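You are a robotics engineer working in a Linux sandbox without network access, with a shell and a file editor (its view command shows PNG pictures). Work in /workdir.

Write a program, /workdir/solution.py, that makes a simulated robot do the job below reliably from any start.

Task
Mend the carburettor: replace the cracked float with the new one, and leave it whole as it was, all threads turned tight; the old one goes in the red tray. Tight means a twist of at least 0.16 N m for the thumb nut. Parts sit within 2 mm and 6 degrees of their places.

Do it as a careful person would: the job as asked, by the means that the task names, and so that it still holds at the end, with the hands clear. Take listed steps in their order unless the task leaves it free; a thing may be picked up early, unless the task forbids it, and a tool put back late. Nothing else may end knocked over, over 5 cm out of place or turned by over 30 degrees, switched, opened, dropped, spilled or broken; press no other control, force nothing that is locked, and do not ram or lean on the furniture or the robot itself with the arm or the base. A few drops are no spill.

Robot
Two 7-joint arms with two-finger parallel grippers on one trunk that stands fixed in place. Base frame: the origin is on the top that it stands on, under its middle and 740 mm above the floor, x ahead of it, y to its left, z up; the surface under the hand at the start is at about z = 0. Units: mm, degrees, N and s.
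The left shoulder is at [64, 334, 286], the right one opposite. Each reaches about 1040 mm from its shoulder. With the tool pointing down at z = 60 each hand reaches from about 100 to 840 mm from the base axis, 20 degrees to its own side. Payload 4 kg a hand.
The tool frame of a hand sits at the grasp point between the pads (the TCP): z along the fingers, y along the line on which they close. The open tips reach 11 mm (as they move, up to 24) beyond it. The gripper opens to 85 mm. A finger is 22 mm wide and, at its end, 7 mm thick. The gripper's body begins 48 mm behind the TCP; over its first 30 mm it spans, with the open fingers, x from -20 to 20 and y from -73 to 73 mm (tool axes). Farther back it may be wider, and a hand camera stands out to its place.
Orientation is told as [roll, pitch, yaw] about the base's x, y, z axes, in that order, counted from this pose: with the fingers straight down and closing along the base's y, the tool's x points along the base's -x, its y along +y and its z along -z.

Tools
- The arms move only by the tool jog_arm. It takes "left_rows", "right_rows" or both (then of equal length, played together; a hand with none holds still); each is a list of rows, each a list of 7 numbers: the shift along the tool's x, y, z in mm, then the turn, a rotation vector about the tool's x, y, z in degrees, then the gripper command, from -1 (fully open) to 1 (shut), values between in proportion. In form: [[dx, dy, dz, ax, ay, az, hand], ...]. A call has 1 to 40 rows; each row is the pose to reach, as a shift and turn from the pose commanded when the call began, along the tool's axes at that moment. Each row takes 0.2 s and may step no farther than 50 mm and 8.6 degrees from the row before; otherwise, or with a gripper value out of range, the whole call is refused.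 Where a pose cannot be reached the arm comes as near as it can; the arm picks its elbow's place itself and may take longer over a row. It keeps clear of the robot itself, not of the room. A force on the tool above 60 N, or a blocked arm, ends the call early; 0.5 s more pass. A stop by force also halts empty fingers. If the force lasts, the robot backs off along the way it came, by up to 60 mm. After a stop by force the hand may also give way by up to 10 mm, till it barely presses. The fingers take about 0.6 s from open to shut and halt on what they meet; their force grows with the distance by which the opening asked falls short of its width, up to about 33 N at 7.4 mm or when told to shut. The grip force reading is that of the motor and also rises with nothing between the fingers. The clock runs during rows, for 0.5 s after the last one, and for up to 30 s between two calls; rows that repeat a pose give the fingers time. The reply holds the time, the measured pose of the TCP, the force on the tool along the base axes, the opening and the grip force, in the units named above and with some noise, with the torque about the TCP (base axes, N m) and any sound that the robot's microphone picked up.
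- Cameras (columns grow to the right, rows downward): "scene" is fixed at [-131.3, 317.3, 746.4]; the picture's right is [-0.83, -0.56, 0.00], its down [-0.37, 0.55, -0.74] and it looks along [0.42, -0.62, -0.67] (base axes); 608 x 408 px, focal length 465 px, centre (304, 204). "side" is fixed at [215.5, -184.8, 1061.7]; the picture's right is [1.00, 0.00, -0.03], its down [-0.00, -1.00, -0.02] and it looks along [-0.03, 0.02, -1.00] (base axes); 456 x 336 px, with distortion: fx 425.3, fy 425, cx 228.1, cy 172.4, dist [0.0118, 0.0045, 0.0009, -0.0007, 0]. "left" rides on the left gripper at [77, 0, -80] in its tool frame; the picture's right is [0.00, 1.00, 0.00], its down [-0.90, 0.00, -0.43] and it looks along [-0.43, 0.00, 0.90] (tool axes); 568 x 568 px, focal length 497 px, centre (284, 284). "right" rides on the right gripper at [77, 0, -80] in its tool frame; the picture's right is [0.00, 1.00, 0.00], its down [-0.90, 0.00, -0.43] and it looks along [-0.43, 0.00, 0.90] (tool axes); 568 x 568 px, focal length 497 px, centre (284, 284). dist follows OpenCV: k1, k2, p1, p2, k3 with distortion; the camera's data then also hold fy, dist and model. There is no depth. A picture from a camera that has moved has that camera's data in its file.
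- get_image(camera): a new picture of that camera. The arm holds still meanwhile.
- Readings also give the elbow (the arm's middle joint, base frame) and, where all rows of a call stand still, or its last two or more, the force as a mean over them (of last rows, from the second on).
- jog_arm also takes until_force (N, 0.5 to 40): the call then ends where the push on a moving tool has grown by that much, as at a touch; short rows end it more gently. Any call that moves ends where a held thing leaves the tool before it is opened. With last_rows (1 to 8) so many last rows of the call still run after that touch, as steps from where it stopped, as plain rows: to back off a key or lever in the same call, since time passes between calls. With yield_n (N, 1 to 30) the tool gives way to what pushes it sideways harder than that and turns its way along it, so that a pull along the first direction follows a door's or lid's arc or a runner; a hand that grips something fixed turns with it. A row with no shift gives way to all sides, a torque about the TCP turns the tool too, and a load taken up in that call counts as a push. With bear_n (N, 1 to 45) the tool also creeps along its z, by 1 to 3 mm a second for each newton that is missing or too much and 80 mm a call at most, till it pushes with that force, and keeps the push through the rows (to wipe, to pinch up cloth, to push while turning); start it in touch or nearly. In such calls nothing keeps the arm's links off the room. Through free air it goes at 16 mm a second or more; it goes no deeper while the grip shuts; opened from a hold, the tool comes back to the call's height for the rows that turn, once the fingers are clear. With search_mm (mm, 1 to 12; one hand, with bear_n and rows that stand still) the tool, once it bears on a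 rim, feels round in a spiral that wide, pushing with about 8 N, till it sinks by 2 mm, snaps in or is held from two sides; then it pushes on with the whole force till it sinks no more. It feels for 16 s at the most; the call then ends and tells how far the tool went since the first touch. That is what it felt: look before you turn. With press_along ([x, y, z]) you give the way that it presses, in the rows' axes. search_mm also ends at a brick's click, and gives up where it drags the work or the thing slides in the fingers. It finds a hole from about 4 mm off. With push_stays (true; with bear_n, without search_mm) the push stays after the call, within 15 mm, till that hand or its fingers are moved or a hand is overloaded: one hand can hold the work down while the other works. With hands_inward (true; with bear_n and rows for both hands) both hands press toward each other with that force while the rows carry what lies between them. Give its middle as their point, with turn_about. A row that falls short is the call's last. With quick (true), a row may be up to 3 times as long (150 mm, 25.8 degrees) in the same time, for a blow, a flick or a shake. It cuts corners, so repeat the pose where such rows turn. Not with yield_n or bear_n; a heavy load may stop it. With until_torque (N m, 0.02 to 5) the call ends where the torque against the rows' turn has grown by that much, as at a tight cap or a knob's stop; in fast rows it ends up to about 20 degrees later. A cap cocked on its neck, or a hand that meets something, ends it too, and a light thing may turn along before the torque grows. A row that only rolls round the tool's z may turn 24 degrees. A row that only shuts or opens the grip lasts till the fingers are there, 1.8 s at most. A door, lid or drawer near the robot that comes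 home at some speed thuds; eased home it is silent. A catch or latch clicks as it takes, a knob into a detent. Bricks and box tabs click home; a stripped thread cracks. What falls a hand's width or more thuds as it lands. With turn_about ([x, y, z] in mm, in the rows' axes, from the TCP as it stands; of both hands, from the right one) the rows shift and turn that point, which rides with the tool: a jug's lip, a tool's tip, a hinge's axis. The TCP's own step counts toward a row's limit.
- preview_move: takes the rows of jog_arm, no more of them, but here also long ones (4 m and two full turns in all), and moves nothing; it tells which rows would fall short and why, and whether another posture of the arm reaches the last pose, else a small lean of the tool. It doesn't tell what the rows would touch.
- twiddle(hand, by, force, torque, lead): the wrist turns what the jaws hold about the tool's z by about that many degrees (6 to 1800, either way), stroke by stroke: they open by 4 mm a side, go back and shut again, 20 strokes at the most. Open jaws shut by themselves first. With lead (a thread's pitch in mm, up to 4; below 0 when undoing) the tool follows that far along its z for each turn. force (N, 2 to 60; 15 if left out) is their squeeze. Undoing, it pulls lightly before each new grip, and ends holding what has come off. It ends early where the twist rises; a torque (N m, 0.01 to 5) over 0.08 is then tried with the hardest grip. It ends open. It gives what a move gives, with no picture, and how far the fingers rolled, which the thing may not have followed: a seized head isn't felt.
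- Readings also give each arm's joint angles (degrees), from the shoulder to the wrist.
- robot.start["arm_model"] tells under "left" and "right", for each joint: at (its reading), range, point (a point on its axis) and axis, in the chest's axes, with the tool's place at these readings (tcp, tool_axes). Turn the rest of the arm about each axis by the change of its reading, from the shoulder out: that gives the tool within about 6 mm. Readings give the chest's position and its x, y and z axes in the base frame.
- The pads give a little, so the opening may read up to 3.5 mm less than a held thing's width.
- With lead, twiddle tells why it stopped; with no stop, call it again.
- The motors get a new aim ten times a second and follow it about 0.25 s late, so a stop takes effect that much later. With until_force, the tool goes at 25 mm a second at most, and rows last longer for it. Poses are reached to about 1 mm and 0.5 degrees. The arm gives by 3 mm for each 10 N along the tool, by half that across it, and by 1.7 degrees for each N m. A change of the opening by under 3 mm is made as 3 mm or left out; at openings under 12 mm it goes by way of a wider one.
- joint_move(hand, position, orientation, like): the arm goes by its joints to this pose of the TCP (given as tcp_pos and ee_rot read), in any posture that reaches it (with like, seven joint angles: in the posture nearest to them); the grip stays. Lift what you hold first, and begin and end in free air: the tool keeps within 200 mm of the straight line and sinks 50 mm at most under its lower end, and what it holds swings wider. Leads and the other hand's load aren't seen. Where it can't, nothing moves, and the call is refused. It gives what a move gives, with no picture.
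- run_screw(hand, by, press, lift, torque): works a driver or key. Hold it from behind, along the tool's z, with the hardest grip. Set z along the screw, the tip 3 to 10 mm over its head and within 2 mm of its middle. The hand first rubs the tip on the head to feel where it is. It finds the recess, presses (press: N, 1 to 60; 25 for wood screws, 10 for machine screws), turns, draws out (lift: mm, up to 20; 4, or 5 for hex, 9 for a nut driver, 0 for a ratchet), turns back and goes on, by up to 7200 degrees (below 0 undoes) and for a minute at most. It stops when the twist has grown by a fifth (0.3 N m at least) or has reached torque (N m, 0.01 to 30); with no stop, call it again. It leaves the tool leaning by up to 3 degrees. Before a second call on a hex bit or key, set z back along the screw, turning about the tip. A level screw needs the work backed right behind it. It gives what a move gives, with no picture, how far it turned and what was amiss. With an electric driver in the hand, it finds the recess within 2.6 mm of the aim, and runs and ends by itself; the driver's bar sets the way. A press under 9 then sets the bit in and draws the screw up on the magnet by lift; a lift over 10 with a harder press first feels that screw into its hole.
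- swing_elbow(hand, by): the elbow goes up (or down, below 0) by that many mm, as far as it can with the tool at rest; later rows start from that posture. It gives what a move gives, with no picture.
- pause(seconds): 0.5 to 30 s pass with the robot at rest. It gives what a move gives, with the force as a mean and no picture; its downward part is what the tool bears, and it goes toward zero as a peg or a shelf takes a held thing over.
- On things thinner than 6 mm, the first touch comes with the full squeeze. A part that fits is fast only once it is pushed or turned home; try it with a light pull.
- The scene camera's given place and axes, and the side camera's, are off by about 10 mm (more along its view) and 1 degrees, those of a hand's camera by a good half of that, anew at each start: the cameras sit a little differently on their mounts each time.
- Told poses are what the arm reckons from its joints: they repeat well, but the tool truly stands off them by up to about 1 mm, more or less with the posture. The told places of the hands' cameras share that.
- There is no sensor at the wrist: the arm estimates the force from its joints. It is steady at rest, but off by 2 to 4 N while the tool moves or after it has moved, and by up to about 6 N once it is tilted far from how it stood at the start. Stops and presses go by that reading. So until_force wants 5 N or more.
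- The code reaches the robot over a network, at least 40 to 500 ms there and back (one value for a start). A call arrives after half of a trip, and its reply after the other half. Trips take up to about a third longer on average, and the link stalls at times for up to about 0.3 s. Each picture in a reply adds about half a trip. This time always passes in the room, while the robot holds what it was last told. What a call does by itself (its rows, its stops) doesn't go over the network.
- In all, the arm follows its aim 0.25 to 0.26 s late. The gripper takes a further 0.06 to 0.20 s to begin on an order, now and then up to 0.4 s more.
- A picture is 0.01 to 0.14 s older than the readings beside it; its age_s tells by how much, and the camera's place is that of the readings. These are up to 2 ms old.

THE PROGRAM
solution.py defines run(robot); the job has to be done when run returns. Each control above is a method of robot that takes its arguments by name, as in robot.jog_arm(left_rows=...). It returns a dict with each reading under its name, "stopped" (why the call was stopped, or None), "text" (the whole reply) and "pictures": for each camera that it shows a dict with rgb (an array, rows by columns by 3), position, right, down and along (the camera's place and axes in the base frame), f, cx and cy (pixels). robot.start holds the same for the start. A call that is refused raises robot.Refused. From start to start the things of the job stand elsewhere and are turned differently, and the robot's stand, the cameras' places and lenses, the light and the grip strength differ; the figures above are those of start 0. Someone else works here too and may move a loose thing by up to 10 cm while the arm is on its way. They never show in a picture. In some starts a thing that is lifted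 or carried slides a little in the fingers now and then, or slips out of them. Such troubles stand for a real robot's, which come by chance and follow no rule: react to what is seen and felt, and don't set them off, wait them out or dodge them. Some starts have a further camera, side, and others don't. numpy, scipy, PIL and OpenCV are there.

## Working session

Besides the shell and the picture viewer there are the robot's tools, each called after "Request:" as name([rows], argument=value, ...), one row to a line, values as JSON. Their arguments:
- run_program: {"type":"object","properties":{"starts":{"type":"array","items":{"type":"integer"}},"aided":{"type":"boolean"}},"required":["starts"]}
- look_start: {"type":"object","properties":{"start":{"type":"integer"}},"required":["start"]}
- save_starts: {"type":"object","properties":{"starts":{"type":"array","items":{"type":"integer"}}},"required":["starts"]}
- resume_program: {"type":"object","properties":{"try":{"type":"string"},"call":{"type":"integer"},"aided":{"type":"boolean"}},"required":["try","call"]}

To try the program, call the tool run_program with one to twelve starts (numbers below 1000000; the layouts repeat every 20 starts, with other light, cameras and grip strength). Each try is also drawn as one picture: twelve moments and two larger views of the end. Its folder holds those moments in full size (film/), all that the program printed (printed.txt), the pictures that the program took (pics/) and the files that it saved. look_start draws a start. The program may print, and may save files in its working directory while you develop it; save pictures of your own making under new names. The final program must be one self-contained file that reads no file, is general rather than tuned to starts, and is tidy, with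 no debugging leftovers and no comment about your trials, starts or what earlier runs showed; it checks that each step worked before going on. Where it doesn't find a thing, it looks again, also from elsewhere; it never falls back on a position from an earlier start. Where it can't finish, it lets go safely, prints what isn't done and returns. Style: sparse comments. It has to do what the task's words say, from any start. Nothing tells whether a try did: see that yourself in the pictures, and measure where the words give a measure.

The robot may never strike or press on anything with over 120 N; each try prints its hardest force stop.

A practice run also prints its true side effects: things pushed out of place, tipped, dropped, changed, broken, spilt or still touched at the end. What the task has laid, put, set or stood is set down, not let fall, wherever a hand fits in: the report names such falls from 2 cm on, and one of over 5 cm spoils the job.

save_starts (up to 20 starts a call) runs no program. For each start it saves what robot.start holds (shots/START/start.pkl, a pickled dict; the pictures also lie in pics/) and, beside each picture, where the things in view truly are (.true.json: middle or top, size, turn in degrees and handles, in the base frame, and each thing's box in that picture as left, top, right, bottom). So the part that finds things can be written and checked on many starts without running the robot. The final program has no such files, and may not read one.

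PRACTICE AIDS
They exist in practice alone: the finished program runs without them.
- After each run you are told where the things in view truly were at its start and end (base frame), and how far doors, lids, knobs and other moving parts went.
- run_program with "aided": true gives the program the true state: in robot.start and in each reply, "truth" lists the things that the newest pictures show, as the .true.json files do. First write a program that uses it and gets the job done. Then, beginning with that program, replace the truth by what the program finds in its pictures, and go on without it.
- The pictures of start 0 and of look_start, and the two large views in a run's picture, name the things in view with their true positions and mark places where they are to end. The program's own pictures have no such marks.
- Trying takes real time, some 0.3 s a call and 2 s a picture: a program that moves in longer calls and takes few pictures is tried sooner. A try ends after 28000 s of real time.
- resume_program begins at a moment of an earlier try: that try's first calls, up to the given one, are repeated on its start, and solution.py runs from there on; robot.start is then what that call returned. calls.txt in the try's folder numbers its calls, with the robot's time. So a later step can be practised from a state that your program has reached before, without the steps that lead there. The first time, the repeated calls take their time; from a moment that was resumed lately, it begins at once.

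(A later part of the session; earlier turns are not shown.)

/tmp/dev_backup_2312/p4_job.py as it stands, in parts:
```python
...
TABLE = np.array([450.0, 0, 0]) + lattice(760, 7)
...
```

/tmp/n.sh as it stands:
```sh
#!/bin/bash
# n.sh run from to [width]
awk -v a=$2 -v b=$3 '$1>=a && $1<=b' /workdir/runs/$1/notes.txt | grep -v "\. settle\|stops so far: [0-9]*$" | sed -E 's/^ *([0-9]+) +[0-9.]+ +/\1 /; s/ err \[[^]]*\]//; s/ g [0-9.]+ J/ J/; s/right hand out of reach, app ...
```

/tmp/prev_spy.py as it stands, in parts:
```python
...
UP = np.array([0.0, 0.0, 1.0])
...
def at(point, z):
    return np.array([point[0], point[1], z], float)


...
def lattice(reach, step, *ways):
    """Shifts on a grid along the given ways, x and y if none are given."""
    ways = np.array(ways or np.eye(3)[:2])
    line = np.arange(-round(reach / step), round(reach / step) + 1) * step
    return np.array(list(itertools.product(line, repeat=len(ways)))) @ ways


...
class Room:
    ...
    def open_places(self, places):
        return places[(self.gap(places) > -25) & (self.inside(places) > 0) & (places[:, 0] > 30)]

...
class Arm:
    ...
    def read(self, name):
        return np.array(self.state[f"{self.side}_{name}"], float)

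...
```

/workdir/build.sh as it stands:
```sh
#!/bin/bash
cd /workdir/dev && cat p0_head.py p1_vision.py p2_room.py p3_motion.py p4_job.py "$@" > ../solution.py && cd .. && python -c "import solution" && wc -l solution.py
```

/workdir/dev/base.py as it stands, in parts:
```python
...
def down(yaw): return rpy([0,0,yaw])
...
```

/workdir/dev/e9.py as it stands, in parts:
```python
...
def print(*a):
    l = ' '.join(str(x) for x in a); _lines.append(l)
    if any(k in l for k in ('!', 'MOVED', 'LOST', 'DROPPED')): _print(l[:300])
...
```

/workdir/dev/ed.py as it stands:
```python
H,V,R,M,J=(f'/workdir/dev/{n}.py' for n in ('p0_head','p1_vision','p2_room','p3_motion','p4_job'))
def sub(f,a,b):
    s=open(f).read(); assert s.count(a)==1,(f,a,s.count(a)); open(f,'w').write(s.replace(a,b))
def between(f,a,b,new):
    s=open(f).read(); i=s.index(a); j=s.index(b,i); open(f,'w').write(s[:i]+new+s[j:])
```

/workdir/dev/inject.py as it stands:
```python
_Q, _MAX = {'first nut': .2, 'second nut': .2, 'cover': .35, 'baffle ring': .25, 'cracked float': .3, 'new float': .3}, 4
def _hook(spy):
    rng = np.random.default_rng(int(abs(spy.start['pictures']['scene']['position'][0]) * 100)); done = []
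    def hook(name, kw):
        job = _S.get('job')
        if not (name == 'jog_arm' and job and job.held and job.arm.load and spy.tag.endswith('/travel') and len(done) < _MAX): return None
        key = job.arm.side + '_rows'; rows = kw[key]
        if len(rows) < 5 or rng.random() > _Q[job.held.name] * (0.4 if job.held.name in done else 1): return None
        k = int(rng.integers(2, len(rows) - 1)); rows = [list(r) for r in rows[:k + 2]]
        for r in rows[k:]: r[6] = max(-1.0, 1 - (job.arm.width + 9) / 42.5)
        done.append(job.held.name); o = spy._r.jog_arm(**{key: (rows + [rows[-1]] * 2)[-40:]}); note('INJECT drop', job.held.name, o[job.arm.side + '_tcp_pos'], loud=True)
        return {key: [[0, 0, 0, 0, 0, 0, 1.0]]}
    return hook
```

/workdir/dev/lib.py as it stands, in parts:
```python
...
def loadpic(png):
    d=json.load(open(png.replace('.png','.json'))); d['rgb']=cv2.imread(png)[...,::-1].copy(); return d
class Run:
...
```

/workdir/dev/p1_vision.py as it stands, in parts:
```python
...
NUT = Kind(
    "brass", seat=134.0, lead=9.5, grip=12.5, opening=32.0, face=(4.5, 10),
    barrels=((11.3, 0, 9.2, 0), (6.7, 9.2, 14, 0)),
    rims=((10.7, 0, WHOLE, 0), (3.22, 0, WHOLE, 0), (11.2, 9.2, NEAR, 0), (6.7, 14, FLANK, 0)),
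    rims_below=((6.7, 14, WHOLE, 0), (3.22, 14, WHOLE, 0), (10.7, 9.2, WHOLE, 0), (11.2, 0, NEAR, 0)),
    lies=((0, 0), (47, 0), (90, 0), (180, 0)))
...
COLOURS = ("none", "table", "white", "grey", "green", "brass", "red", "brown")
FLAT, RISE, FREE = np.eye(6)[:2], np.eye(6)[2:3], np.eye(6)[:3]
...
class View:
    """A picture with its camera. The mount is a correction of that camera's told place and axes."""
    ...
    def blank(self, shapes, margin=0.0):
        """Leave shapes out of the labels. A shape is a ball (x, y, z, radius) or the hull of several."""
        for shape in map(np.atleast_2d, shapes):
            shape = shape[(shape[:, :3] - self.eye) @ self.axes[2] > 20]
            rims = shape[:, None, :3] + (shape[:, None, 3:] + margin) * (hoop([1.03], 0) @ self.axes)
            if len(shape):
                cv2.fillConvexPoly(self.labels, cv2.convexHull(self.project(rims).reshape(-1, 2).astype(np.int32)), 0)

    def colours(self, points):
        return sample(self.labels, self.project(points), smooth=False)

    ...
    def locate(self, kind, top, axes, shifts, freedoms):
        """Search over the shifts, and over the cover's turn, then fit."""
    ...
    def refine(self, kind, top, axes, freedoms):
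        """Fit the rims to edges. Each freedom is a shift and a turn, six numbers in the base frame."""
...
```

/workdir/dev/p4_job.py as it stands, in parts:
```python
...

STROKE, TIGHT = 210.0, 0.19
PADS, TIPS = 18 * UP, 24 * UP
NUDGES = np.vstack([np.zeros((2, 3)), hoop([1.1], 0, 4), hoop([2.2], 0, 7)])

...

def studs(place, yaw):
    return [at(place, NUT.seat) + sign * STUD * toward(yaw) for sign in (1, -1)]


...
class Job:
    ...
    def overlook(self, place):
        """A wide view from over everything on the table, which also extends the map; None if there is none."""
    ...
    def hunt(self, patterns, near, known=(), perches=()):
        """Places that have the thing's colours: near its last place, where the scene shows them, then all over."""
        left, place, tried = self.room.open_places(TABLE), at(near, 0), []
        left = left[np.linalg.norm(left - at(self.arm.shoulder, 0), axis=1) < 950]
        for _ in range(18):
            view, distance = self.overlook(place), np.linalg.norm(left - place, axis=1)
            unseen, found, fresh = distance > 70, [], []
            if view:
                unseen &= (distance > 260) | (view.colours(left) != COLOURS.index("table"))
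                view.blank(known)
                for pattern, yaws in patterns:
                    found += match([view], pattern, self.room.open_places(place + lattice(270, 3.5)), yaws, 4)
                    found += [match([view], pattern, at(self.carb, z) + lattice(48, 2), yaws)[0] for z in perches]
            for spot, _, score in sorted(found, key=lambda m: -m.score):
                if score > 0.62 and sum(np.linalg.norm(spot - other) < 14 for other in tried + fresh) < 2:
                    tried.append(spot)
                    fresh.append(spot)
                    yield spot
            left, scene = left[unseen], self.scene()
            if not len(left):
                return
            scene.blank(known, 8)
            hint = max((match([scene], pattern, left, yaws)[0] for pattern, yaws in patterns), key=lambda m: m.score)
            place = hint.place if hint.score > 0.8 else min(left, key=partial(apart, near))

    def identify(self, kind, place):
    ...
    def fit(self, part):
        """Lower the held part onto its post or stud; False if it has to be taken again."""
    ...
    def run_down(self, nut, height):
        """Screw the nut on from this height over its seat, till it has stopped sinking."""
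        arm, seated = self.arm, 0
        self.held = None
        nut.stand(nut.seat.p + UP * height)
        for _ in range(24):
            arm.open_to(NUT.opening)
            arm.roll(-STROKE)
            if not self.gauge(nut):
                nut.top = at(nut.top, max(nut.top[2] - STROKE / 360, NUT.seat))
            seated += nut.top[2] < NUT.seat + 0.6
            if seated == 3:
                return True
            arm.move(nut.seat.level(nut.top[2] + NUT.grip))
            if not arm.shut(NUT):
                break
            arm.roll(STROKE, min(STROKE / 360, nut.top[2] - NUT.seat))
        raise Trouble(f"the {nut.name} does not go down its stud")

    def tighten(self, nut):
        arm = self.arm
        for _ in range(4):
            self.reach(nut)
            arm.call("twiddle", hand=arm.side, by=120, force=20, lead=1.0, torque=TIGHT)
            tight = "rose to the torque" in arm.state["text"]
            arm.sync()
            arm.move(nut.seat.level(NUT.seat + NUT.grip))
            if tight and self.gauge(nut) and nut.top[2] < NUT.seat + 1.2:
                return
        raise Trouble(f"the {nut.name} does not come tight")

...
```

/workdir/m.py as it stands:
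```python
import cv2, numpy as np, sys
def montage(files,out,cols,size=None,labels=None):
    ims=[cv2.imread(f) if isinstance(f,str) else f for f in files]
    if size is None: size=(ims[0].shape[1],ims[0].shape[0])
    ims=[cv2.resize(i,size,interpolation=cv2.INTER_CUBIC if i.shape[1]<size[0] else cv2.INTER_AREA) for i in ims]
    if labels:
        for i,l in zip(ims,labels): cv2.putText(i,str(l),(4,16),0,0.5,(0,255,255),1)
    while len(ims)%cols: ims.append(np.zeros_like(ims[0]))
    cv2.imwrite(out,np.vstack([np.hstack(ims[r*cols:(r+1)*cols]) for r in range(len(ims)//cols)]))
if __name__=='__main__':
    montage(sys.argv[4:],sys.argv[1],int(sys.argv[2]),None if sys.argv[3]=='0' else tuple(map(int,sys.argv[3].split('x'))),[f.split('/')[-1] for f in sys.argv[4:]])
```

```bash
cd /workdir; grep "gauge\|chart" runs/042_start210/notes.txt | tail -29 | sed -E 's/ +/ /g' | cut -c1-150; cat > /tmp/t5.py <<'E'
exec(open('/workdir/dev/lib.py').read())
R=Run('/workdir/runs/042_start210'); c=R.cal
r='/workdir/runs/041_start210'
fs=sorted((f for f in glob.glob(f'{r}/pics/*.png') if not os.path.basename(f).startswith('000')),key=lambda f:int(os.path.basename(f).split('_')[0]))
ns=[int(l.split()[0]) for l in open(f'{r}/calls.txt') if 'get_image' in l]
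seat=[x for x in R.D['refs'] if x['kind']=='NUT' and x['tag'].endswith('measure')][1]['top']; print(seat); z=141
for n,f in zip(ns,fs):
    if 381<=n<=528:
        v=View(loadpic(f),c['mount'],c['table']); fit=v.locate(NUT,at(seat,z),np.eye(3),lattice(4,.25,UP),RISE); z=fit.top[2]
        free=v.refine(NUT,fit.top,np.eye(3),FREE)
        print(n,round(z,2),round(fit.support,2),'free',free.top,round(free.support,2),'cam',v.told[0])
E
python /tmp/t5.py; /tmp/n.sh 042_start214 255 322 120 | grep -v "^$" | head -40
```

```text
 168 389.2 . gauge second nut -> True top [ 319.7 -187.9 137.6] yaw 0.0 s0.89 true [320.0, -188.0, 131.0] yaw -60.0 tilt 0
 174 403.7 . gauge second nut -> True top [ 319.7 -187.9 138.2] yaw 0.0 s0.89 true [320.0, -188.0, 132.0] yaw 150.0 tilt 0
 181 419.8 . gauge second nut -> True top [ 319.7 -187.9 139.5] yaw 0.0 s0.78 true [320.0, -188.0, 132.0] yaw 0.0 tilt 0
 188 435.7 . gauge second nut -> True top [ 319.7 -187.9 139.8] yaw 0.0 s0.94 true [320.0, -188.0, 133.0] yaw -151.0 tilt 0
 381 792.2 . gauge first nut -> True top [ 320. -112. 139.1] yaw 0.0 s0.73 true [320.0, -112.0, 132.0] yaw -149.0 tilt 0
 388 807.7 . gauge first nut -> True top [ 320. -112. 138.8] yaw 0.0 s0.88 true [320.0, -112.0, 132.0] yaw 1.0 tilt 0
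 395 823.5 . gauge first nut -> True top [ 320. -112. 138.2] yaw 0.0 s0.89 true [320.0, -112.0, 131.0] yaw 150.0 tilt 0
 402 839.1 . gauge first nut -> True top [ 320. -112. 137.6] yaw 0.0 s0.84 true [320.0, -112.0, 131.0] yaw -59.0 tilt 0
 409 854.7 . gauge first nut -> True top [ 320. -112. 136.9] yaw 0.0 s0.96 true [320.0, -112.0, 130.0] yaw 91.0 tilt 0
 416 870.5 . gauge first nut -> True top [ 320. -112. 136.4] yaw 0.0 s0.96 true [320.0, -112.0, 130.0] yaw -120.0 tilt 0
 423 886.4 . gauge first nut -> True top [ 320. -112. 135.7] yaw 0.0 s0.91 true [320.0, -112.0, 129.0] yaw 31.0 tilt 0
 430 902.1 . gauge first nut -> True top [ 320. -112. 135.3] yaw 0.0 s0.97 true [320.0, -112.0, 128.0] yaw -179.0 tilt 0
 437 917.5 . gauge first nut -> True top [ 320. -112. 134.5] yaw 0.0 s0.84 true [320.0, -112.0, 128.0] yaw -29.0 tilt 0
 444 933.1 . gauge first nut -> True top [ 320. -112. 134.2] yaw 0.0 s0.96 true [320.0, -112.0, 127.0] yaw 122.0 tilt 0
 451 948.8 . gauge first nut -> True top [ 320. -112. 133.8] yaw 0.0 s0.64 true [320.0, -112.0, 127.0] yaw 54.0 tilt 0
 478 1001.6 . gauge second nut -> True top [ 319.7 -187.9 139.3] yaw 0.0 s0.95 true [320.0, -188.0, 132.0] yaw -152.0 tilt 0
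 485 1017.3 . gauge second nut -> True top [ 319.7 -187.9 139. ] yaw 0.0 s0.96 true [320.0, -188.0, 132.0] yaw -2.0 tilt 0
 492 1033.0 . gauge second nut -> True top [ 319.7 -187.9 138.4] yaw 0.0 s0.95 true [320.0, -188.0, 131.0] yaw 148.0 tilt 0
 499 1048.7 . gauge second nut -> True top [ 319.7 -187.9 137.7] yaw 0.0 s0.86 true [320.0, -188.0, 131.0] yaw -62.0 tilt 0
 506 1064.2 . gauge second nut -> True top [ 319.7 -187.9 137.4] yaw 0.0 s0.95 true [320.0, -188.0, 130.0] yaw 88.0 tilt 0
 513 1080.0 . gauge second nut -> True top [ 319.7 -187.9 136.8] yaw 0.0 s0.96 true [320.0, -188.0, 130.0] yaw -121.0 tilt 0
 520 1095.7 . gauge second nut -> True top [ 319.7 -187.9 135.9] yaw 0.0 s0.86 true [320.0, -188.0, 129.0] yaw 29.0 tilt 0
 527 1111.1 . gauge second nut -> True top [ 319.7 -187.9 135.5] yaw 0.0 s0.94 true [320.0, -188.0, 128.0] yaw 179.0 tilt 0
 534 1126.7 . gauge second nut -> True top [ 319.7 -187.9 135. ] yaw 0.0 s0.94 true [320.0, -188.0, 128.0] yaw -31.0 tilt 0
 541 1142.2 . gauge second nut -> True top [ 319.7 -187.9 134.3] yaw 0.0 s0.90 true [320.0, -188.0, 127.0] yaw 119.0 tilt 0
 548 1157.7 . gauge second nut -> True top [ 319.7 -187.9 134.2] yaw 0.0 s0.86 true [320.0, -188.0, 127.0] yaw 43.0 tilt 0
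 555 1173.0 . gauge second nut -> True top [ 319.7 -187.9 133.7] yaw 0.0 s0.82 true [320.0, -188.0, 127.0] yaw 42.0 tilt 0
 567 1202.1 . gauge first nut -> True top [ 320. -112. 133.3] yaw 0.0 s0.81 true [320.0, -112.0, 127.0] yaw 45.0 tilt 0
 579 1230.0 . gauge second nut -> True top [ 319.7 -187.9 133.9] yaw 0.0 s0.74 true [320.0, -188.0, 127.0] yaw 42.0 tilt 0
[ 319.95 -111.97  134.  ]
381 139.46 0.92 free [ 319.82 -111.76  139.74] 0.97 cam [255.7 -67.4 231.5]
388 139.09 0.86 free [ 320.   -111.79  139.18] 0.97 cam [255.7 -67.1 230.9]
395 138.41 0.95 free [ 319.95 -112.02  138.38] 0.96 cam [255.8 -67.4 230.1]
402 137.64 0.89 free [ 319.79 -111.87  137.88] 0.91 cam [256.  -67.3 230.2]
409 137.0 0.93 free [ 319.88 -111.87  137.15] 0.98 cam [256.2 -67.1 229.1]
416 136.45 0.97 free [ 319.76 -111.88  136.7 ] 0.96 cam [256.3 -67.4 228.4]
423 135.68 0.98 free [ 319.82 -111.84  135.92] 0.98 cam [256.  -67.3 227.9]
430 135.08 0.98 free [ 319.73 -111.74  135.45] 0.99 cam [255.8 -67.2 227.2]
437 134.48 0.8 free [ 319.51 -111.89  135.01] 0.97 cam [255.7 -66.6 227.1]
444 133.95 0.96 free [ 319.71 -111.83  134.3 ] 0.97 cam [256.  -67.4 226.3]
451 134.05 0.95 free [ 319.72 -111.8   134.41] 0.96 cam [256.5 -67.4 226.1]
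458 134.08 0.97 free [ 319.78 -111.81  134.35] 0.97 cam [256.4 -67.5 226.5]
465 134.15 0.97 free [ 319.78 -111.83  134.42] 0.97 cam [256.1 -67.4 226.4]
472 133.91 0.96 free [ 319.73 -111.71  134.32] 0.95 cam [255.6 -67.5 225.8]
479 133.93 0.97 free [ 319.78 -111.87  134.17] 0.97 cam [256.3 -67.5 226.1]
486 134.01 0.97 free [ 319.81 -111.94  134.16] 0.99 cam [255.8 -67.5 226. ]
493 133.96 0.92 free [ 319.67 -111.91  134.28] 0.95 cam [255.9 -67.  226.1]
500 134.14 0.88 free [ 319.95 -111.78  134.23] 0.96 cam [256.1 -67.1 225.6]
507 133.84 0.97 free [ 319.88 -111.89  133.96] 0.97 cam [256.9 -67.  225.1]
514 133.8 0.97 free [ 319.8  -111.9   133.98] 0.98 cam [256.4 -66.9 225.5]
521 133.98 0.96 free [ 319.99 -111.85  134.03] 0.99 cam [256.1 -67.  225.4]
528 133.73 0.93 free [ 319.6  -111.86  134.17] 0.96 cam [255.9 -67.1 225.3]
256 . measure cracked float 16 -> True top [348.5 -50.8 22. ] yaw -52.9 s0.96 true [349.0, -51.0, 13.0] yaw 127.0 tilt 0
256 . in_tray cracked float -> True 
256 < lay_in_tray cracked float -> True 
256 < bring cracked float f -> None 
256 > bring new float f
256 > take new float
256 > find new float
257 . travel P[410. -135. 309.1] h-53 l0 p0 -> True at [409.6 -135.3 308.8] tw -0 w 57.5 F [-0.2 1. -0.6] J [48 40 -13 4
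261 . travel P[520.6 -48.1 309.1] h12 l0 p0 -> True at [520.3 -48.9 308.7] tw 51 w 57.5 F [0. -0.3 -0.9] J [40 42 0 43 0
265 . travel P[370.9 -175.6 309.1] h-46 l0 p0 -> True at [370.5 -175.6 308.6] tw 12 w 57.5 F [0.7 1.1 -0.3] J [54 42 -11
269 . travel P[339.9 -112. 309.1] h-58 l0 p0 -> True at [339.6 -112. 308.5] tw -0 w 57.5 F [0.6 0.2 -0.2] J [50 31 -14 6
273 . travel P[456.9 -61.6 309.1] h-45 l0 p0 -> True at [457.2 -61.8 309.1] tw -0 w 57.5 F [-0.4 -0.1 -0.7] J [40 36 -10
277 . travel P[486.7 -101.4 309.1] h-70 l0 p0 -> True at [486.3 -101.8 308.5] tw -25 w 57.5 F [0.1 0.7 -0.7] J [41 45 -1
281 . travel P[407. -142. 309.1] h26 l0 p0 -> True at [406.9 -142. 308.9] tw 79 w 57.5 F [0.8 0. -1. ] J [55 40 4 48 -2 
285 . travel P[566.4 -6. 309.1] h46 l0 p0 -> True at [566.5 -6.2 308.5] tw 80 w 57.5 F [-0.4 0.1 -1.6] J [36 45 8 39 -6 
289 . travel P[532.4 9.7 309.1] h-34 l0 p0 -> True at [532.5 9.4 309.1] tw -0 w 57.5 F [0.9 0.2 0.5] J [31 38 -8 52 5 90
293 . travel P[454.7 -125.3 309.1] h46 l0 p0 -> True at [454.6 -125.6 309. ] tw 95 w 57.5 F [1.4 0.6 -0.9] J [52 44 8 41
298 . travel P[455.6 -100.5 309.1] h-127 l0 p0 -> True at [455.4 -100.9 309. ] tw -79 w 57.5 F [0.2 0.3 -1.4] J [38 42 -
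303 . travel P[466.9 -103.5 309.1] h81 l0 p0 -> True at [466.4 -103.9 308.8] tw 128 w 57.5 F [-0.4 0.1 -0.6] J [53 42 16
307 . travel P[349. -154.6 309.1] h35 l0 p0 -> True at [348.8 -154.2 308.2] tw 94 w 57.5 F [0.7 -0.1 0.3] J [62 36 6 55 
311 . travel P[540.2 -41.3 309.1] h-76 l0 p0 -> True at [540.3 -41.5 308.7] tw -38 w 57.5 F [0.1 0.3 -0.1] J [33 46 -15 
315 . travel P[461.4 -115.8 309.1] h-159 l0 p0 -> True at [461.5 -116.3 309.4] tw -111 w 57.5 F [0. 1.6 -0.5] J [38 46 -
318 . travel P[748.4 -4.8 130.7] h-26 l20 p20 -> True at [748.5 -5.5 130.1] tw -0 w 57.5 F [0.4 0.4 1.1] J [22 59 -10 48
320 . recognise [770.2 -15.8 0. ] F[773.2 -14.2 18. ] t0 s1.00
320 < find new float -> None top [773.2 -14.2 18. ] tilt 0 line None true [774.0, -14.0, 9.0] yaw 38.0 tilt 0
321 . travel P[769. -12.1 72.9] h-26 l15 p15 -> True at [768.7 -12.3 73.3] tw -0 w 57.5 F [-0.5 1.1 -0.4] J [24 71 -9 29
```

```bash
cd /workdir; cat > /tmp/e.py <<'E'
exec(open('/workdir/dev/ed.py').read())
sub(J,'STROKE, TIGHT = 210.0, 0.19\n','STROKE, TIGHT = 210.0, 0.19\nSEATED = NUT.seat + 1.5  # the most that the camera may read for a nut that is down\n')
sub(J,'''            seated += nut.top[2] < NUT.seat + 0.6
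            if seated == 3:''','''            seated += nut.top[2] < SEATED
            if seated == 4:''')
sub(J,'nut.top[2] < NUT.seat + 1.2:','nut.top[2] < SEATED:')
sub(J,'"""Screw the nut on from this height over its seat, till it has stopped sinking."""','"""Screw the nut on from this height over its seat, till it is down."""')
between(J,'        left, place, tried = self.room.open_places(TABLE)','                view.blank(known)','''        unseen = TABLE[np.linalg.norm(TABLE - at(self.arm.shoulder, 0), axis=1) < 950]
        place, tried = at(near, 0), []
        for widely in (False, True) * 15:
            view, distance = self.overlook(place), np.linalg.norm(unseen - place, axis=1)
            hidden, found, fresh = distance > 70, [], []
            if view:
                hidden &= (distance > 260) | (view.colours(unseen) != COLOURS.index("table"))
''')
sub(J,'''            left, scene = left[unseen], self.scene()
''','''            unseen = unseen[hidden]
            left, scene = self.room.open_places(unseen), self.scene()
''')
sub(J,'''            place = hint.place if hint.score > 0.8 else min(left, key=partial(apart, near))
''','''            if hint.score > 0.8:
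                place = hint.place
            else:
                place = thickest(left[::9]) if widely else min(left, key=partial(apart, near))
''')
sub(J,'def studs(place, yaw):','''def thickest(places):
    """The place that has the most others within one view."""
    return places[np.argmax(np.sum(cdist(places, places) < 200, 1))]


def studs(place, yaw):''')
E
python /tmp/e.py; grep -n "def hunt" -A32 dev/p4_job.py; awk 'length>120' dev/p[0-4]*.py; ./build.sh spy.py inject.py
```

```text
346:    def hunt(self, patterns, near, known=(), perches=()):
347-        """Places that have the thing's colours: near its last place, where the scene shows them, then all over."""
348-        unseen = TABLE[np.linalg.norm(TABLE - at(self.arm.shoulder, 0), axis=1) < 950]
349-        place, tried = at(near, 0), []
350-        for widely in (False, True) * 15:
351-            view, distance = self.overlook(place), np.linalg.norm(unseen - place, axis=1)
352-            hidden, found, fresh = distance > 70, [], []
353-            if view:
354-                hidden &= (distance > 260) | (view.colours(unseen) != COLOURS.index("table"))
355-                view.blank(known)
356-                for pattern, yaws in patterns:
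357-                    found += match([view], pattern, self.room.open_places(place + lattice(270, 3.5)), yaws, 4)
358-                    found += [match([view], pattern, at(self.carb, z) + lattice(48, 2), yaws)[0] for z in perches]
359-            for spot, _, score in sorted(found, key=lambda m: -m.score):
360-                if score > 0.62 and sum(np.linalg.norm(spot - other) < 14 for other in tried + fresh) < 2:
361-                    tried.append(spot)
362-                    fresh.append(spot)
363-                    yield spot
364-            unseen = unseen[hidden]
365-            left, scene = self.room.open_places(unseen), self.scene()
366-            if not len(left):
367-                return
368-            scene.blank(known, 8)
369-            hint = max((match([scene], pattern, left, yaws)[0] for pattern, yaws in patterns), key=lambda m: m.score)
370-            if hint.score > 0.8:
371-                place = hint.place
372-            else:
373-                place = thickest(left[::9]) if widely else min(left, key=partial(apart, near))
374-
375-    def identify(self, kind, place):
376-        """The part at this place, if it is plain in one view or alike in views from two sides; else None."""
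377-        likely, headings = [], []
378-        for _ in range(3):
1658 solution.py
```

Request:
run_program(starts=[214,174,194,160,163,164,166,169,171,179], aided=true)

```text
start 214: the program ran to its end; ended at 1353 s after 735 calls; force stops 0; side effects: none; picture: runs/043_start214/film.png
truly, at the start (base frame, mm): new float middle [774.0, -14.0, 9.0], turned 38.0 degrees; float chamber cover middle [500.0, 30.0, 104.0], turned -180.0 degrees; thumb nut middle [538.0, 30.0, 127.0], turned -180.0 degrees; thumb nut middle [462.0, 30.0, 127.0], turned -180.0 degrees; red tray top [347.0, -54.0, 4.0], turned -157.0 degrees; leaflet middle [462.0, -303.0, 133.0], turned 173.0 degrees; red tray middle [347.0, -54.0, 14.0], turned -157.0 degrees
truly, at the end (base frame, mm): new float middle [500.0, 31.0, 93.0], turned -131.0 degrees; float chamber cover middle [499.0, 30.0, 104.0], turned 180.0 degrees; thumb nut middle [538.0, 30.0, 127.0], turned 168.0 degrees; thumb nut middle [462.0, 30.0, 127.0], turned -45.0 degrees; cracked float middle [341.0, -54.0, 13.0], turned 104.0 degrees; red tray top [347.0, -54.0, 4.0], turned -157.0 degrees; red tray middle [347.0, -54.0, 14.0], turned -157.0 degrees; leaflet middle [462.0, -303.0, 133.0], turned 173.0 degrees
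252 477.1 INJECT drop cracked float [463.3, 4.1, 175.6]
263 504.0 < find cracked float -> None top [406.7 0.2 21.8] tilt 90 line -155.03867737828296 true [416.0, 4.0, 22.0] yaw -65.0 tilt 90
269 524.9 < find cracked float -> None top [406.9 0.1 21.8] tilt 90 line -154.90824393949913 true [416.0, 4.0, 22.0] yaw -65.0 tilt 90
285 564.3 < find cracked float -> None top [406.9 0.4 21.8] tilt 90 line -154.94204275900697 true [416.0, 4.0, 22.0] yaw -65.0 tilt 90
285 564.3 < dislodge cracked float True -> None
297 592.0 < find cracked float -> None top [388.8 38.1 21.8] tilt 90 line -153.74149992951305 true [397.0, 42.0, 22.0] yaw 116.0 tilt 90
297 592.0 < dislodge cracked float False -> None
313 627.3 < find cracked float -> None top [403.1 122.4 21.8] tilt 90 line 12.881829076212123 true [395.0, 120.0, 22.0] yaw 103.0 tilt 90
330 665.1 < find cracked float -> None top [631.8 128.5 18. ] tilt 0 line None true [632.0, 129.0, 9.0] yaw 109.0 tilt 0
The float is replaced and both nuts are tight.
calls 733 t 1353.2 cpu 33

start 174: the program ran to its end; ended at 1214 s after 689 calls; force stops 0; side effects: none; picture: runs/043_start174/film.png
truly, at the start (base frame, mm): new float middle [774.0, -14.0, 9.0], turned 38.0 degrees; float chamber cover middle [500.0, 30.0, 104.0], turned 180.0 degrees; thumb nut middle [538.0, 30.0, 127.0], turned 180.0 degrees; thumb nut middle [462.0, 30.0, 127.0], turned 180.0 degrees; red tray top [347.0, -54.0, 4.0], turned -157.0 degrees; leaflet middle [462.0, -303.0, 133.0], turned 173.0 degrees; red tray middle [347.0, -54.0, 14.0], turned -157.0 degrees
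truly, at the end (base frame, mm): new float middle [501.0, 30.0, 93.0], turned -37.0 degrees; float chamber cover middle [500.0, 30.0, 104.0], turned 180.0 degrees; thumb nut middle [538.0, 30.0, 127.0], turned -17.0 degrees; thumb nut middle [462.0, 30.0, 127.0], turned -32.0 degrees; cracked float middle [349.0, -57.0, 13.0], turned 98.0 degrees; red tray top [347.0, -54.0, 4.0], turned -157.0 degrees; red tray middle [347.0, -54.0, 14.0], turned -157.0 degrees; leaflet middle [462.0, -303.0, 133.0], turned 173.0 degrees
253 479.6 INJECT drop cracked float [374.3, -46.3, 175.9]
261 494.8 < find cracked float -> None top [483.7 -40.6 18. ] tilt 0 line None
269 513.2 INJECT drop cracked float [482.5, -51.4, 184.0]
277 536.0 < find cracked float -> None top [454.7 -92.6 18. ] tilt 0 line None true [454.0, -93.0, 9.0] yaw 134.0 tilt 0
290 551.4 INJECT drop cracked float [426.1, -84.8, 85.0]
298 569.1 < find cracked float -> None top [454.7 -83.9 18. ] tilt 0 line None true [455.0, -85.0, 9.0] yaw 134.0 tilt 0
331 619.4 < find new float -> None top [724.7 -69.7 18. ] tilt 0 line None true [725.0, -70.0, 9.0] yaw 37.0 tilt 0
351 655.9 < find new float -> None top [438.8 149.4 18. ] tilt 0 line None true [439.0, 149.0, 9.0] yaw -47.0 tilt 0
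362 669.3 INJECT drop new float [438.3, 148.8, 179.7]
The float is replaced and both nuts are tight.
calls 685 t 1214.1 cpu 19

start 194: the program ran to its end; ended at 1284 s after 668 calls; force stops 0; side effects: none; picture: runs/043_start194/film.png
truly, at the start (base frame, mm): new float middle [774.0, -14.0, 9.0], turned 38.0 degrees; float chamber cover middle [500.0, 30.0, 104.0], turned 180.0 degrees; thumb nut middle [538.0, 30.0, 127.0], turned 180.0 degrees; thumb nut middle [462.0, 30.0, 127.0], turned 180.0 degrees; red tray top [347.0, -54.0, 4.0], turned -157.0 degrees; leaflet middle [462.0, -303.0, 133.0], turned 173.0 degrees; red tray middle [347.0, -54.0, 14.0], turned -157.0 degrees
truly, at the end (base frame, mm): new float middle [501.0, 30.0, 93.0], turned 59.0 degrees; float chamber cover middle [500.0, 30.0, 104.0], turned 180.0 degrees; thumb nut middle [538.0, 30.0, 127.0], turned -37.0 degrees; thumb nut middle [462.0, 30.0, 127.0], turned -43.0 degrees; cracked float middle [347.0, -55.0, 13.0], turned 142.0 degrees; red tray top [347.0, -54.0, 4.0], turned -157.0 degrees; red tray middle [347.0, -54.0, 14.0], turned -157.0 degrees; leaflet middle [462.0, -303.0, 133.0], turned 173.0 degrees
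270 533.9 . shut kind -> False at [767.8 -12.1 28.3] err [-0. -0.1 -0. ] tw 0 w 58.1 F [-0.8 -1.8 3.1] g 0.1 J [24 68 -4 45 6 47 -3]
270 533.9 < take new float -> False
282 553.0 < find new float -> None top [752.6 46.3 18. ] tilt 0 line None true [753.0, 47.0, 9.0] yaw 37.0 tilt 0
303 588.6 < find new float -> None top [379.8 88.8 18. ] tilt 0 line None true [380.0, 89.0, 9.0] yaw -23.0 tilt 0
337 639.6 INJECT drop baffle ring [517.4, 12.1, 178.1]
348 665.8 < find baffle ring -> None top [485.6 -19.2 13.5] tilt 90 line 83.12213930685344 true [485.0, -23.0, 14.0] yaw -7.0 tilt 90
354 678.4 < find baffle ring -> None top [485.3 -19.2 13.4] tilt 90 line 83.20692811687299 true [485.0, -23.0, 14.0] yaw -7.0 tilt 90
370 728.4 < find baffle ring -> None top [608.7 -57.3 13.3] tilt 90 line 54.81992259647984 true [607.0, -61.0, 14.0] yaw 145.0 tilt 90
373 731.5 < find baffle ring -> None top [608.9 -57.4 13.3] tilt 90 line 54.87007608331949 true [607.0, -61.0, 14.0] yaw 145.0 tilt 90
The float is replaced and both nuts are tight.
calls 667 t 1283.7 cpu 19

start 160: the program ran to its end; ended at 1177 s after 640 calls; force stops 0; side effects: none; picture: runs/043_start160/film.png
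truly, at the start (base frame, mm): new float middle [249.0, 70.0, 9.0], turned 170.0 degrees; float chamber cover middle [320.0, -150.0, 104.0], turned -90.0 degrees; thumb nut middle [320.0, -112.0, 127.0], turned -90.0 degrees; thumb nut middle [320.0, -188.0, 127.0], turned -90.0 degrees; red tray top [216.0, -403.0, 4.0], turned -123.0 degrees; leaflet middle [526.0, -123.0, 133.0], turned -92.0 degrees; red tray middle [216.0, -403.0, 14.0], turned -123.0 degrees
truly, at the end (base frame, mm): new float middle [320.0, -150.0, 93.0], turned -151.0 degrees; float chamber cover middle [320.0, -150.0, 104.0], turned -90.0 degrees; thumb nut middle [320.0, -112.0, 127.0], turned 59.0 degrees; thumb nut middle [320.0, -188.0, 127.0], turned -32.0 degrees; cracked float middle [215.0, -398.0, 13.0], turned -108.0 degrees; red tray top [216.0, -403.0, 4.0], turned -123.0 degrees; leaflet middle [526.0, -123.0, 133.0], turned -92.0 degrees; red tray middle [216.0, -403.0, 14.0], turned -123.0 degrees
214 407.0 INJECT drop cover [184.4, -75.6, 193.9]
225 437.9 < find cover -> None top [202.7 -62.3 27.8] tilt 90 line -27.19766678790373 true [187.0, -56.0, 28.0] yaw -117.0 tilt 90
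231 474.7 < find cover -> None top [203.2 -60.9 29.6] tilt 91 line -27.021472205654646 true [187.0, -56.0, 28.0] yaw -117.0 tilt 90
245 523.3 < find cover -> None top [166.6 2.8 36. ] tilt 0 line 10.223770371125982 true [165.0, 2.0, 20.0] yaw -170.0 tilt 0
278 573.9 INJECT drop cracked float [317.2, -274.7, 176.1]
286 589.2 < find cracked float -> None top [ 335.9 -268. 23.8] tilt 21 line 134.3071381313814 true [336.0, -270.0, 15.0] yaw -126.0 tilt 21
289 593.4 < find cracked float -> None top [ 335.7 -268.3 23.6] tilt 21 line 134.37289883053575 true [336.0, -270.0, 15.0] yaw -126.0 tilt 21
299 619.0 ! jog_arm heard: thud | stopped in row 12 (right hand): the held thing left the tool; the commanded pose is now the measured one
306 632.2 < find cracked float -> None top [241.6 140.6 18. ] tilt 0 line None true [241.0, 140.0, 9.0] yaw -17.0 tilt 180
The float is replaced and both nuts are tight.
calls 638 t 1177.4 cpu 76

start 163: the program ran to its end; ended at 1198 s after 626 calls; force stops 0; side effects: none; picture: runs/043_start163/film.png
truly, at the start (base frame, mm): new float middle [126.0, 51.0, 9.0], turned 130.0 degrees; float chamber cover middle [270.0, -100.0, 104.0], turned -90.0 degrees; thumb nut middle [270.0, -62.0, 127.0], turned -90.0 degrees; thumb nut middle [270.0, -138.0, 127.0], turned -90.0 degrees; red tray top [214.0, -349.0, 4.0], turned -113.0 degrees; leaflet middle [511.0, -204.0, 133.0], turned -90.0 degrees; red tray middle [214.0, -349.0, 14.0], turned -113.0 degrees
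truly, at the end (base frame, mm): new float middle [270.0, -100.0, 93.0], turned 145.0 degrees; float chamber cover middle [269.0, -100.0, 104.0], turned -90.0 degrees; thumb nut middle [270.0, -62.0, 127.0], turned 47.0 degrees; thumb nut middle [270.0, -138.0, 127.0], turned 26.0 degrees; cracked float middle [224.0, -348.0, 13.0], turned -42.0 degrees; red tray top [214.0, -349.0, 4.0], turned -113.0 degrees; leaflet middle [511.0, -204.0, 133.0], turned -90.0 degrees; red tray middle [214.0, -349.0, 14.0], turned -113.0 degrees
217 459.1 INJECT drop cover [290.5, 90.3, 193.7]
225 474.6 < find cover -> None top [278.4 67.7 36. ] tilt 0 line 61.75614528324637 true [278.0, 66.0, 20.0] yaw -119.0 tilt 0
298 595.8 INJECT drop new float [270.1, -98.7, 179.5]
306 613.0 < find new float -> None top [270.6 -98.7 102. ] tilt 0 line None true [270.0, -100.0, 93.0] yaw 145.0 tilt 0
The float is replaced and both nuts are tight.
calls 624 t 1197.8 cpu 15

start 164: the program ran to its end; ended at 1296 s after 689 calls; force stops 0; side effects: none; picture: runs/043_start164/film.png
truly, at the start (base frame, mm): new float middle [469.0, -89.0, 9.0], turned 24.0 degrees; float chamber cover middle [550.0, 20.0, 104.0], turned 0.0 degrees; thumb nut middle [512.0, 20.0, 127.0], turned 0.0 degrees; thumb nut middle [588.0, 20.0, 127.0], turned 0.0 degrees; red tray top [725.0, -98.0, 4.0], turned 6.0 degrees; leaflet middle [494.0, 300.0, 133.0], turned -9.0 degrees
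truly, at the end (base frame, mm): new float middle [550.0, 20.0, 93.0], turned -82.0 degrees; float chamber cover middle [550.0, 21.0, 104.0], turned 180.0 degrees; thumb nut middle [512.0, 20.0, 127.0], turned 149.0 degrees; thumb nut middle [588.0, 20.0, 127.0], turned 70.0 degrees; cracked float middle [724.0, -100.0, 13.0], turned 74.0 degrees; red tray top [725.0, -98.0, 4.0], turned 6.0 degrees; leaflet middle [494.0, 300.0, 133.0], turned -9.0 degrees; red tray middle [725.0, -98.0, 14.0], turned 6.0 degrees
222 434.5 INJECT drop cover [559.8, -150.5, 194.4]
233 468.5 < find cover -> None top [ 570.6 -150.2 27.8] tilt 90 line -79.70041760676695 true [568.0, -136.0, 28.0] yaw 11.0 tilt 90
239 508.8 < find cover -> None top [ 570.7 -150. 27.9] tilt 90 line -79.28940699367047 true [568.0, -136.0, 28.0] yaw 11.0 tilt 90
252 552.0 < find cover -> None top [358.8 -28.1 36. ] tilt 0 line 31.12991301342162 true [359.0, -29.0, 20.0] yaw 31.0 tilt 0
289 605.0 INJECT drop cracked float [724.1, -100.3, 85.2]
298 625.6 < find cracked float -> None top [719.7 -99. 22.2] tilt 0 line None true [720.0, -100.0, 13.0] yaw 74.0 tilt 0
352 699.5 INJECT drop baffle ring [552.1, -65.6, 158.2]
360 716.5 < find baffle ring -> None top [ 570.7 -101.2 9. ] tilt 0 line None
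399 763.1 INJECT drop cover [464.7, 6.4, 187.7]
The float is replaced and both nuts are tight.
calls 685 t 1295.8 cpu 96

start 166: the program ran to its end; ended at 1194 s after 646 calls; force stops 0; side effects: none; picture: runs/043_start166/film.png
truly, at the start (base frame, mm): new float middle [172.0, 201.0, 9.0], turned 154.0 degrees; float chamber cover middle [262.0, -21.0, 104.0], turned -45.0 degrees; thumb nut middle [235.0, 6.0, 127.0], turned -45.0 degrees; thumb nut middle [288.0, -48.0, 127.0], turned -45.0 degrees; red tray top [311.0, -193.0, 4.0], turned -72.0 degrees; leaflet middle [505.0, 194.0, 133.0], turned -26.0 degrees; red tray middle [311.0, -193.0, 14.0], turned -72.0 degrees
truly, at the end (base frame, mm): new float middle [261.0, -21.0, 93.0], turned -148.0 degrees; float chamber cover middle [262.0, -21.0, 104.0], turned 135.0 degrees; thumb nut middle [235.0, 6.0, 127.0], turned 104.0 degrees; thumb nut middle [288.0, -48.0, 127.0], turned 16.0 degrees; cracked float middle [307.0, -191.0, 13.0], turned -136.0 degrees; red tray top [311.0, -193.0, 4.0], turned -72.0 degrees; red tray middle [311.0, -193.0, 14.0], turned -72.0 degrees; leaflet middle [505.0, 194.0, 133.0], turned -26.0 degrees
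215 415.5 INJECT drop cover [329.7, -36.4, 193.1]
223 429.9 < find cover -> None top [453.5 -9.1 36. ] tilt 0 line 53.993162639622284 true [453.0, -9.0, 20.0] yaw -126.0 tilt 0
356 614.3 INJECT drop cover [406.9, -68.9, 187.9]
367 635.7 < find cover -> None top [ 497.8 -136.8 4. ] tilt 180 line -125.68241506009221 true [498.0, -136.0, 20.0] yaw -126.0 tilt 180
370 655.3 < find baffle ring -> None top [262.2 -20.8 114. ] tilt 0 line None true [262.0, -21.0, 110.0] yaw -45.0 tilt 0
376 668.0 < find cover -> None top [ 498. -136.7 4. ] tilt 180 line -125.71815354622392 true [498.0, -136.0, 20.0] yaw -126.0 tilt 180
396 744.5 < find cover -> None top [ 455.6 -126.9 37.4] tilt 0 line -21.143514476674802 true [455.0, -126.0, 20.0] yaw -22.0 tilt 0
The float is replaced and both nuts are tight.
calls 644 t 1193.9 cpu 69

start 169: the program ran to its end; ended at 1155 s after 611 calls; force stops 0; side effects: none; picture: runs/043_start169/film.png
truly, at the start (base frame, mm): new float middle [466.0, -89.0, 9.0], turned 101.0 degrees; float chamber cover middle [450.0, 20.0, 104.0], turned 0.0 degrees; thumb nut middle [412.0, 20.0, 127.0], turned 0.0 degrees; thumb nut middle [488.0, 20.0, 127.0], turned 0.0 degrees; red tray top [753.0, 56.0, 4.0], turned -37.0 degrees; leaflet middle [386.0, 252.0, 133.0], turned 15.0 degrees
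truly, at the end (base frame, mm): new float middle [450.0, 21.0, 93.0], turned 159.0 degrees; float chamber cover middle [450.0, 20.0, 104.0], turned 0.0 degrees; thumb nut middle [412.0, 20.0, 127.0], turned 121.0 degrees; thumb nut middle [488.0, 20.0, 127.0], turned 150.0 degrees; cracked float middle [745.0, 53.0, 13.0], turned 121.0 degrees; red tray top [753.0, 56.0, 4.0], turned -37.0 degrees; leaflet middle [386.0, 252.0, 133.0], turned 15.0 degrees
266 529.3 INJECT drop cracked float [743.3, 61.0, 116.3]
274 547.0 < find cracked float -> None top [723.1 44.4 22.2] tilt 1 line None true [724.0, 43.0, 13.0] yaw 45.0 tilt 0
The float is replaced and both nuts are tight.
calls 610 t 1154.6 cpu 15

start 171: the program ran to its end; ended at 1253 s after 694 calls; force stops 0; side effects: none; picture: runs/043_start171/film.png
truly, at the start (base frame, mm): new float middle [715.0, 145.0, 9.0], turned 83.0 degrees; float chamber cover middle [550.0, -20.0, 104.0], turned 180.0 degrees; thumb nut middle [588.0, -20.0, 127.0], turned 180.0 degrees; thumb nut middle [512.0, -20.0, 127.0], turned 180.0 degrees; red tray top [300.0, -113.0, 4.0], turned 161.0 degrees; leaflet middle [647.0, -285.0, 133.0], turned -175.0 degrees; red tray middle [300.0, -113.0, 14.0], turned 161.0 degrees
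truly, at the end (base frame, mm): new float middle [550.0, -20.0, 93.0], turned -100.0 degrees; float chamber cover middle [550.0, -20.0, 104.0], turned -180.0 degrees; thumb nut middle [588.0, -20.0, 127.0], turned -51.0 degrees; thumb nut middle [512.0, -20.0, 127.0], turned -123.0 degrees; cracked float middle [304.0, -113.0, 13.0], turned 94.0 degrees; red tray top [300.0, -113.0, 4.0], turned 161.0 degrees; leaflet middle [647.0, -285.0, 133.0], turned -175.0 degrees; red tray middle [300.0, -113.0, 14.0], turned 161.0 degrees
248 484.7 INJECT drop baffle ring [551.1, -20.7, 163.9]
256 505.3 < find baffle ring -> None top [ 466.8 -139.7 9. ] tilt 0 line None true [465.0, -139.0, 5.0] yaw -28.0 tilt 0
311 587.3 INJECT drop new float [595.4, 14.2, 180.3]
319 610.1 < find new float -> None top [676.1 140.7 18. ] tilt 0 line None true [675.0, 141.0, 9.0] yaw -117.0 tilt 180
358 658.9 INJECT drop baffle ring [605.3, 104.6, 178.0]
375 691.8 < find baffle ring -> None top [603.8 109.2 13.5] tilt 90 line -70.74873792827614 true [601.0, 114.0, 14.0] yaw 19.0 tilt 90
384 712.0 < find baffle ring -> None top [600.7 117.8 13.5] tilt 90 line 109.6241231419204 true [601.0, 114.0, 14.0] yaw 19.0 tilt 90
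397 748.3 < find baffle ring -> None top [605.9 91.1 9. ] tilt 0 line None true [605.0, 91.0, 5.0] yaw 122.0 tilt 0
400 751.1 < find baffle ring -> None top [605.9 91.2 9. ] tilt 0 line None true [605.0, 91.0, 5.0] yaw 122.0 tilt 0
The float is replaced and both nuts are tight.
calls 691 t 1252.5 cpu 20

start 179: the program ran to its end; ended at 1354 s after 709 calls; force stops 0; side effects: none; picture: runs/043_start179/film.png
truly, at the start (base frame, mm): new float middle [378.0, -20.0, 9.0], turned 159.0 degrees; float chamber cover middle [550.0, 20.0, 104.0], turned 0.0 degrees; thumb nut middle [512.0, 20.0, 127.0], turned 0.0 degrees; thumb nut middle [588.0, 20.0, 127.0], turned 0.0 degrees; red tray top [702.0, -49.0, 4.0], turned -2.0 degrees; leaflet middle [452.0, 223.0, 133.0], turned -14.0 degrees
truly, at the end (base frame, mm): new float middle [551.0, 20.0, 93.0], turned 100.0 degrees; float chamber cover middle [550.0, 20.0, 104.0], turned 179.0 degrees; thumb nut middle [512.0, 20.0, 127.0], turned 64.0 degrees; thumb nut middle [588.0, 20.0, 127.0], turned -102.0 degrees; cracked float middle [697.0, -50.0, 13.0], turned -154.0 degrees; red tray top [702.0, -49.0, 4.0], turned -2.0 degrees; leaflet middle [452.0, 223.0, 133.0], turned -14.0 degrees; red tray middle [702.0, -49.0, 14.0], turned -2.0 degrees
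266 500.6 INJECT drop cracked float [704.7, -47.0, 146.2]
279 534.1 < find cracked float -> None top [690.9 -66.6 22.3] tilt 0 line None true [691.0, -66.0, 13.0] yaw -141.0 tilt 180
336 608.8 INJECT drop baffle ring [560.6, -7.5, 156.9]
344 626.6 < find baffle ring -> None top [ 557.6 -134.7 9. ] tilt 0 line None true [558.0, -134.0, 5.0] yaw -13.0 tilt 180
381 672.8 INJECT drop cover [549.1, 19.7, 187.1]
393 710.3 < find cover -> None top [550.4 19.5 120. ] tilt 0 line -0.005978727970934013 true [551.0, 20.0, 104.0] yaw 0.0 tilt 0
404 739.4 INJECT drop cover [379.8, -44.3, 193.4]
415 770.9 < find cover -> None top [357.1 66.8 27.8] tilt 90 line -128.51351517988283 true [367.0, 79.0, 28.0] yaw -39.0 tilt 90
421 811.8 < find cover -> None top [357.4 66.9 27.5] tilt 90 line -128.28253833683831 true [367.0, 79.0, 28.0] yaw -39.0 tilt 90
The float is replaced and both nuts are tight.
calls 705 t 1354.4 cpu 98
```

```bash
cd /workdir && cat build.sh && ./build.sh && wc -l solution.py && awk 'length>120' solution.py | wc -l && python -m py_compile solution.py && diff solution.py dev/old/final_041.py; python -m pyflakes solution.py 2>&1 | head
```

```text
#!/bin/bash
cd /workdir/dev && cat p0_head.py p1_vision.py p2_room.py p3_motion.py p4_job.py "$@" > ../solution.py && cd .. && python -c "import solution" && wc -l solution.py
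1546 solution.py
1546 solution.py
0
787d786
< SEATED = NUT.seat + 1.5  # the most that the camera may read for a nut that is down
802,806d800
< def thickest(places):
<     """The place that has the most others within one view."""
<     return places[np.argmax(np.sum(cdist(places, places) < 200, 1))]
< 
< 
1129,1133c1123,1127
<         unseen = TABLE[np.linalg.norm(TABLE - at(self.arm.shoulder, 0), axis=1) < 950]
<         place, tried = at(near, 0), []
<         for widely in (False, True) * 15:
<             view, distance = self.overlook(place), np.linalg.norm(unseen - place, axis=1)
<             hidden, found, fresh = distance > 70, [], []
---
>         left, place, tried = self.room.open_places(TABLE), at(near, 0), []
>         left = left[np.linalg.norm(left - at(self.arm.shoulder, 0), axis=1) < 950]
>         for _ in range(18):
>             view, distance = self.overlook(place), np.linalg.norm(left - place, axis=1)
>             unseen, found, fresh = distance > 70, [], []
1135c1129
<                 hidden &= (distance > 260) | (view.colours(unseen) != COLOURS.index("table"))
---
>                 unseen &= (distance > 260) | (view.colours(left) != COLOURS.index("table"))
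1145,1146c1139
<             unseen = unseen[hidden]
<             left, scene = self.room.open_places(unseen), self.scene()
---
>             left, scene = left[unseen], self.scene()
1151,1154c1144
<             if hint.score > 0.8:
<                 place = hint.place
<             else:
<                 place = thickest(left[::9]) if widely else min(left, key=partial(apart, near))
---
>             place = hint.place if hint.score > 0.8 else min(left, key=partial(apart, near))
1491c1481
<         """Screw the nut on from this height over its seat, till it is down."""
---
>         """Screw the nut on from this height over its seat, till it has stopped sinking."""
1500,1501c1490,1491
<             seated += nut.top[2] < SEATED
<             if seated == 4:
---
>             seated += nut.top[2] < NUT.seat + 0.6
>             if seated == 3:
1517c1507
<             if tight and self.gauge(nut) and nut.top[2] < SEATED:
---
>             if tight and self.gauge(nut) and nut.top[2] < NUT.seat + 1.2:
python3.13: No module named pyflakes
```

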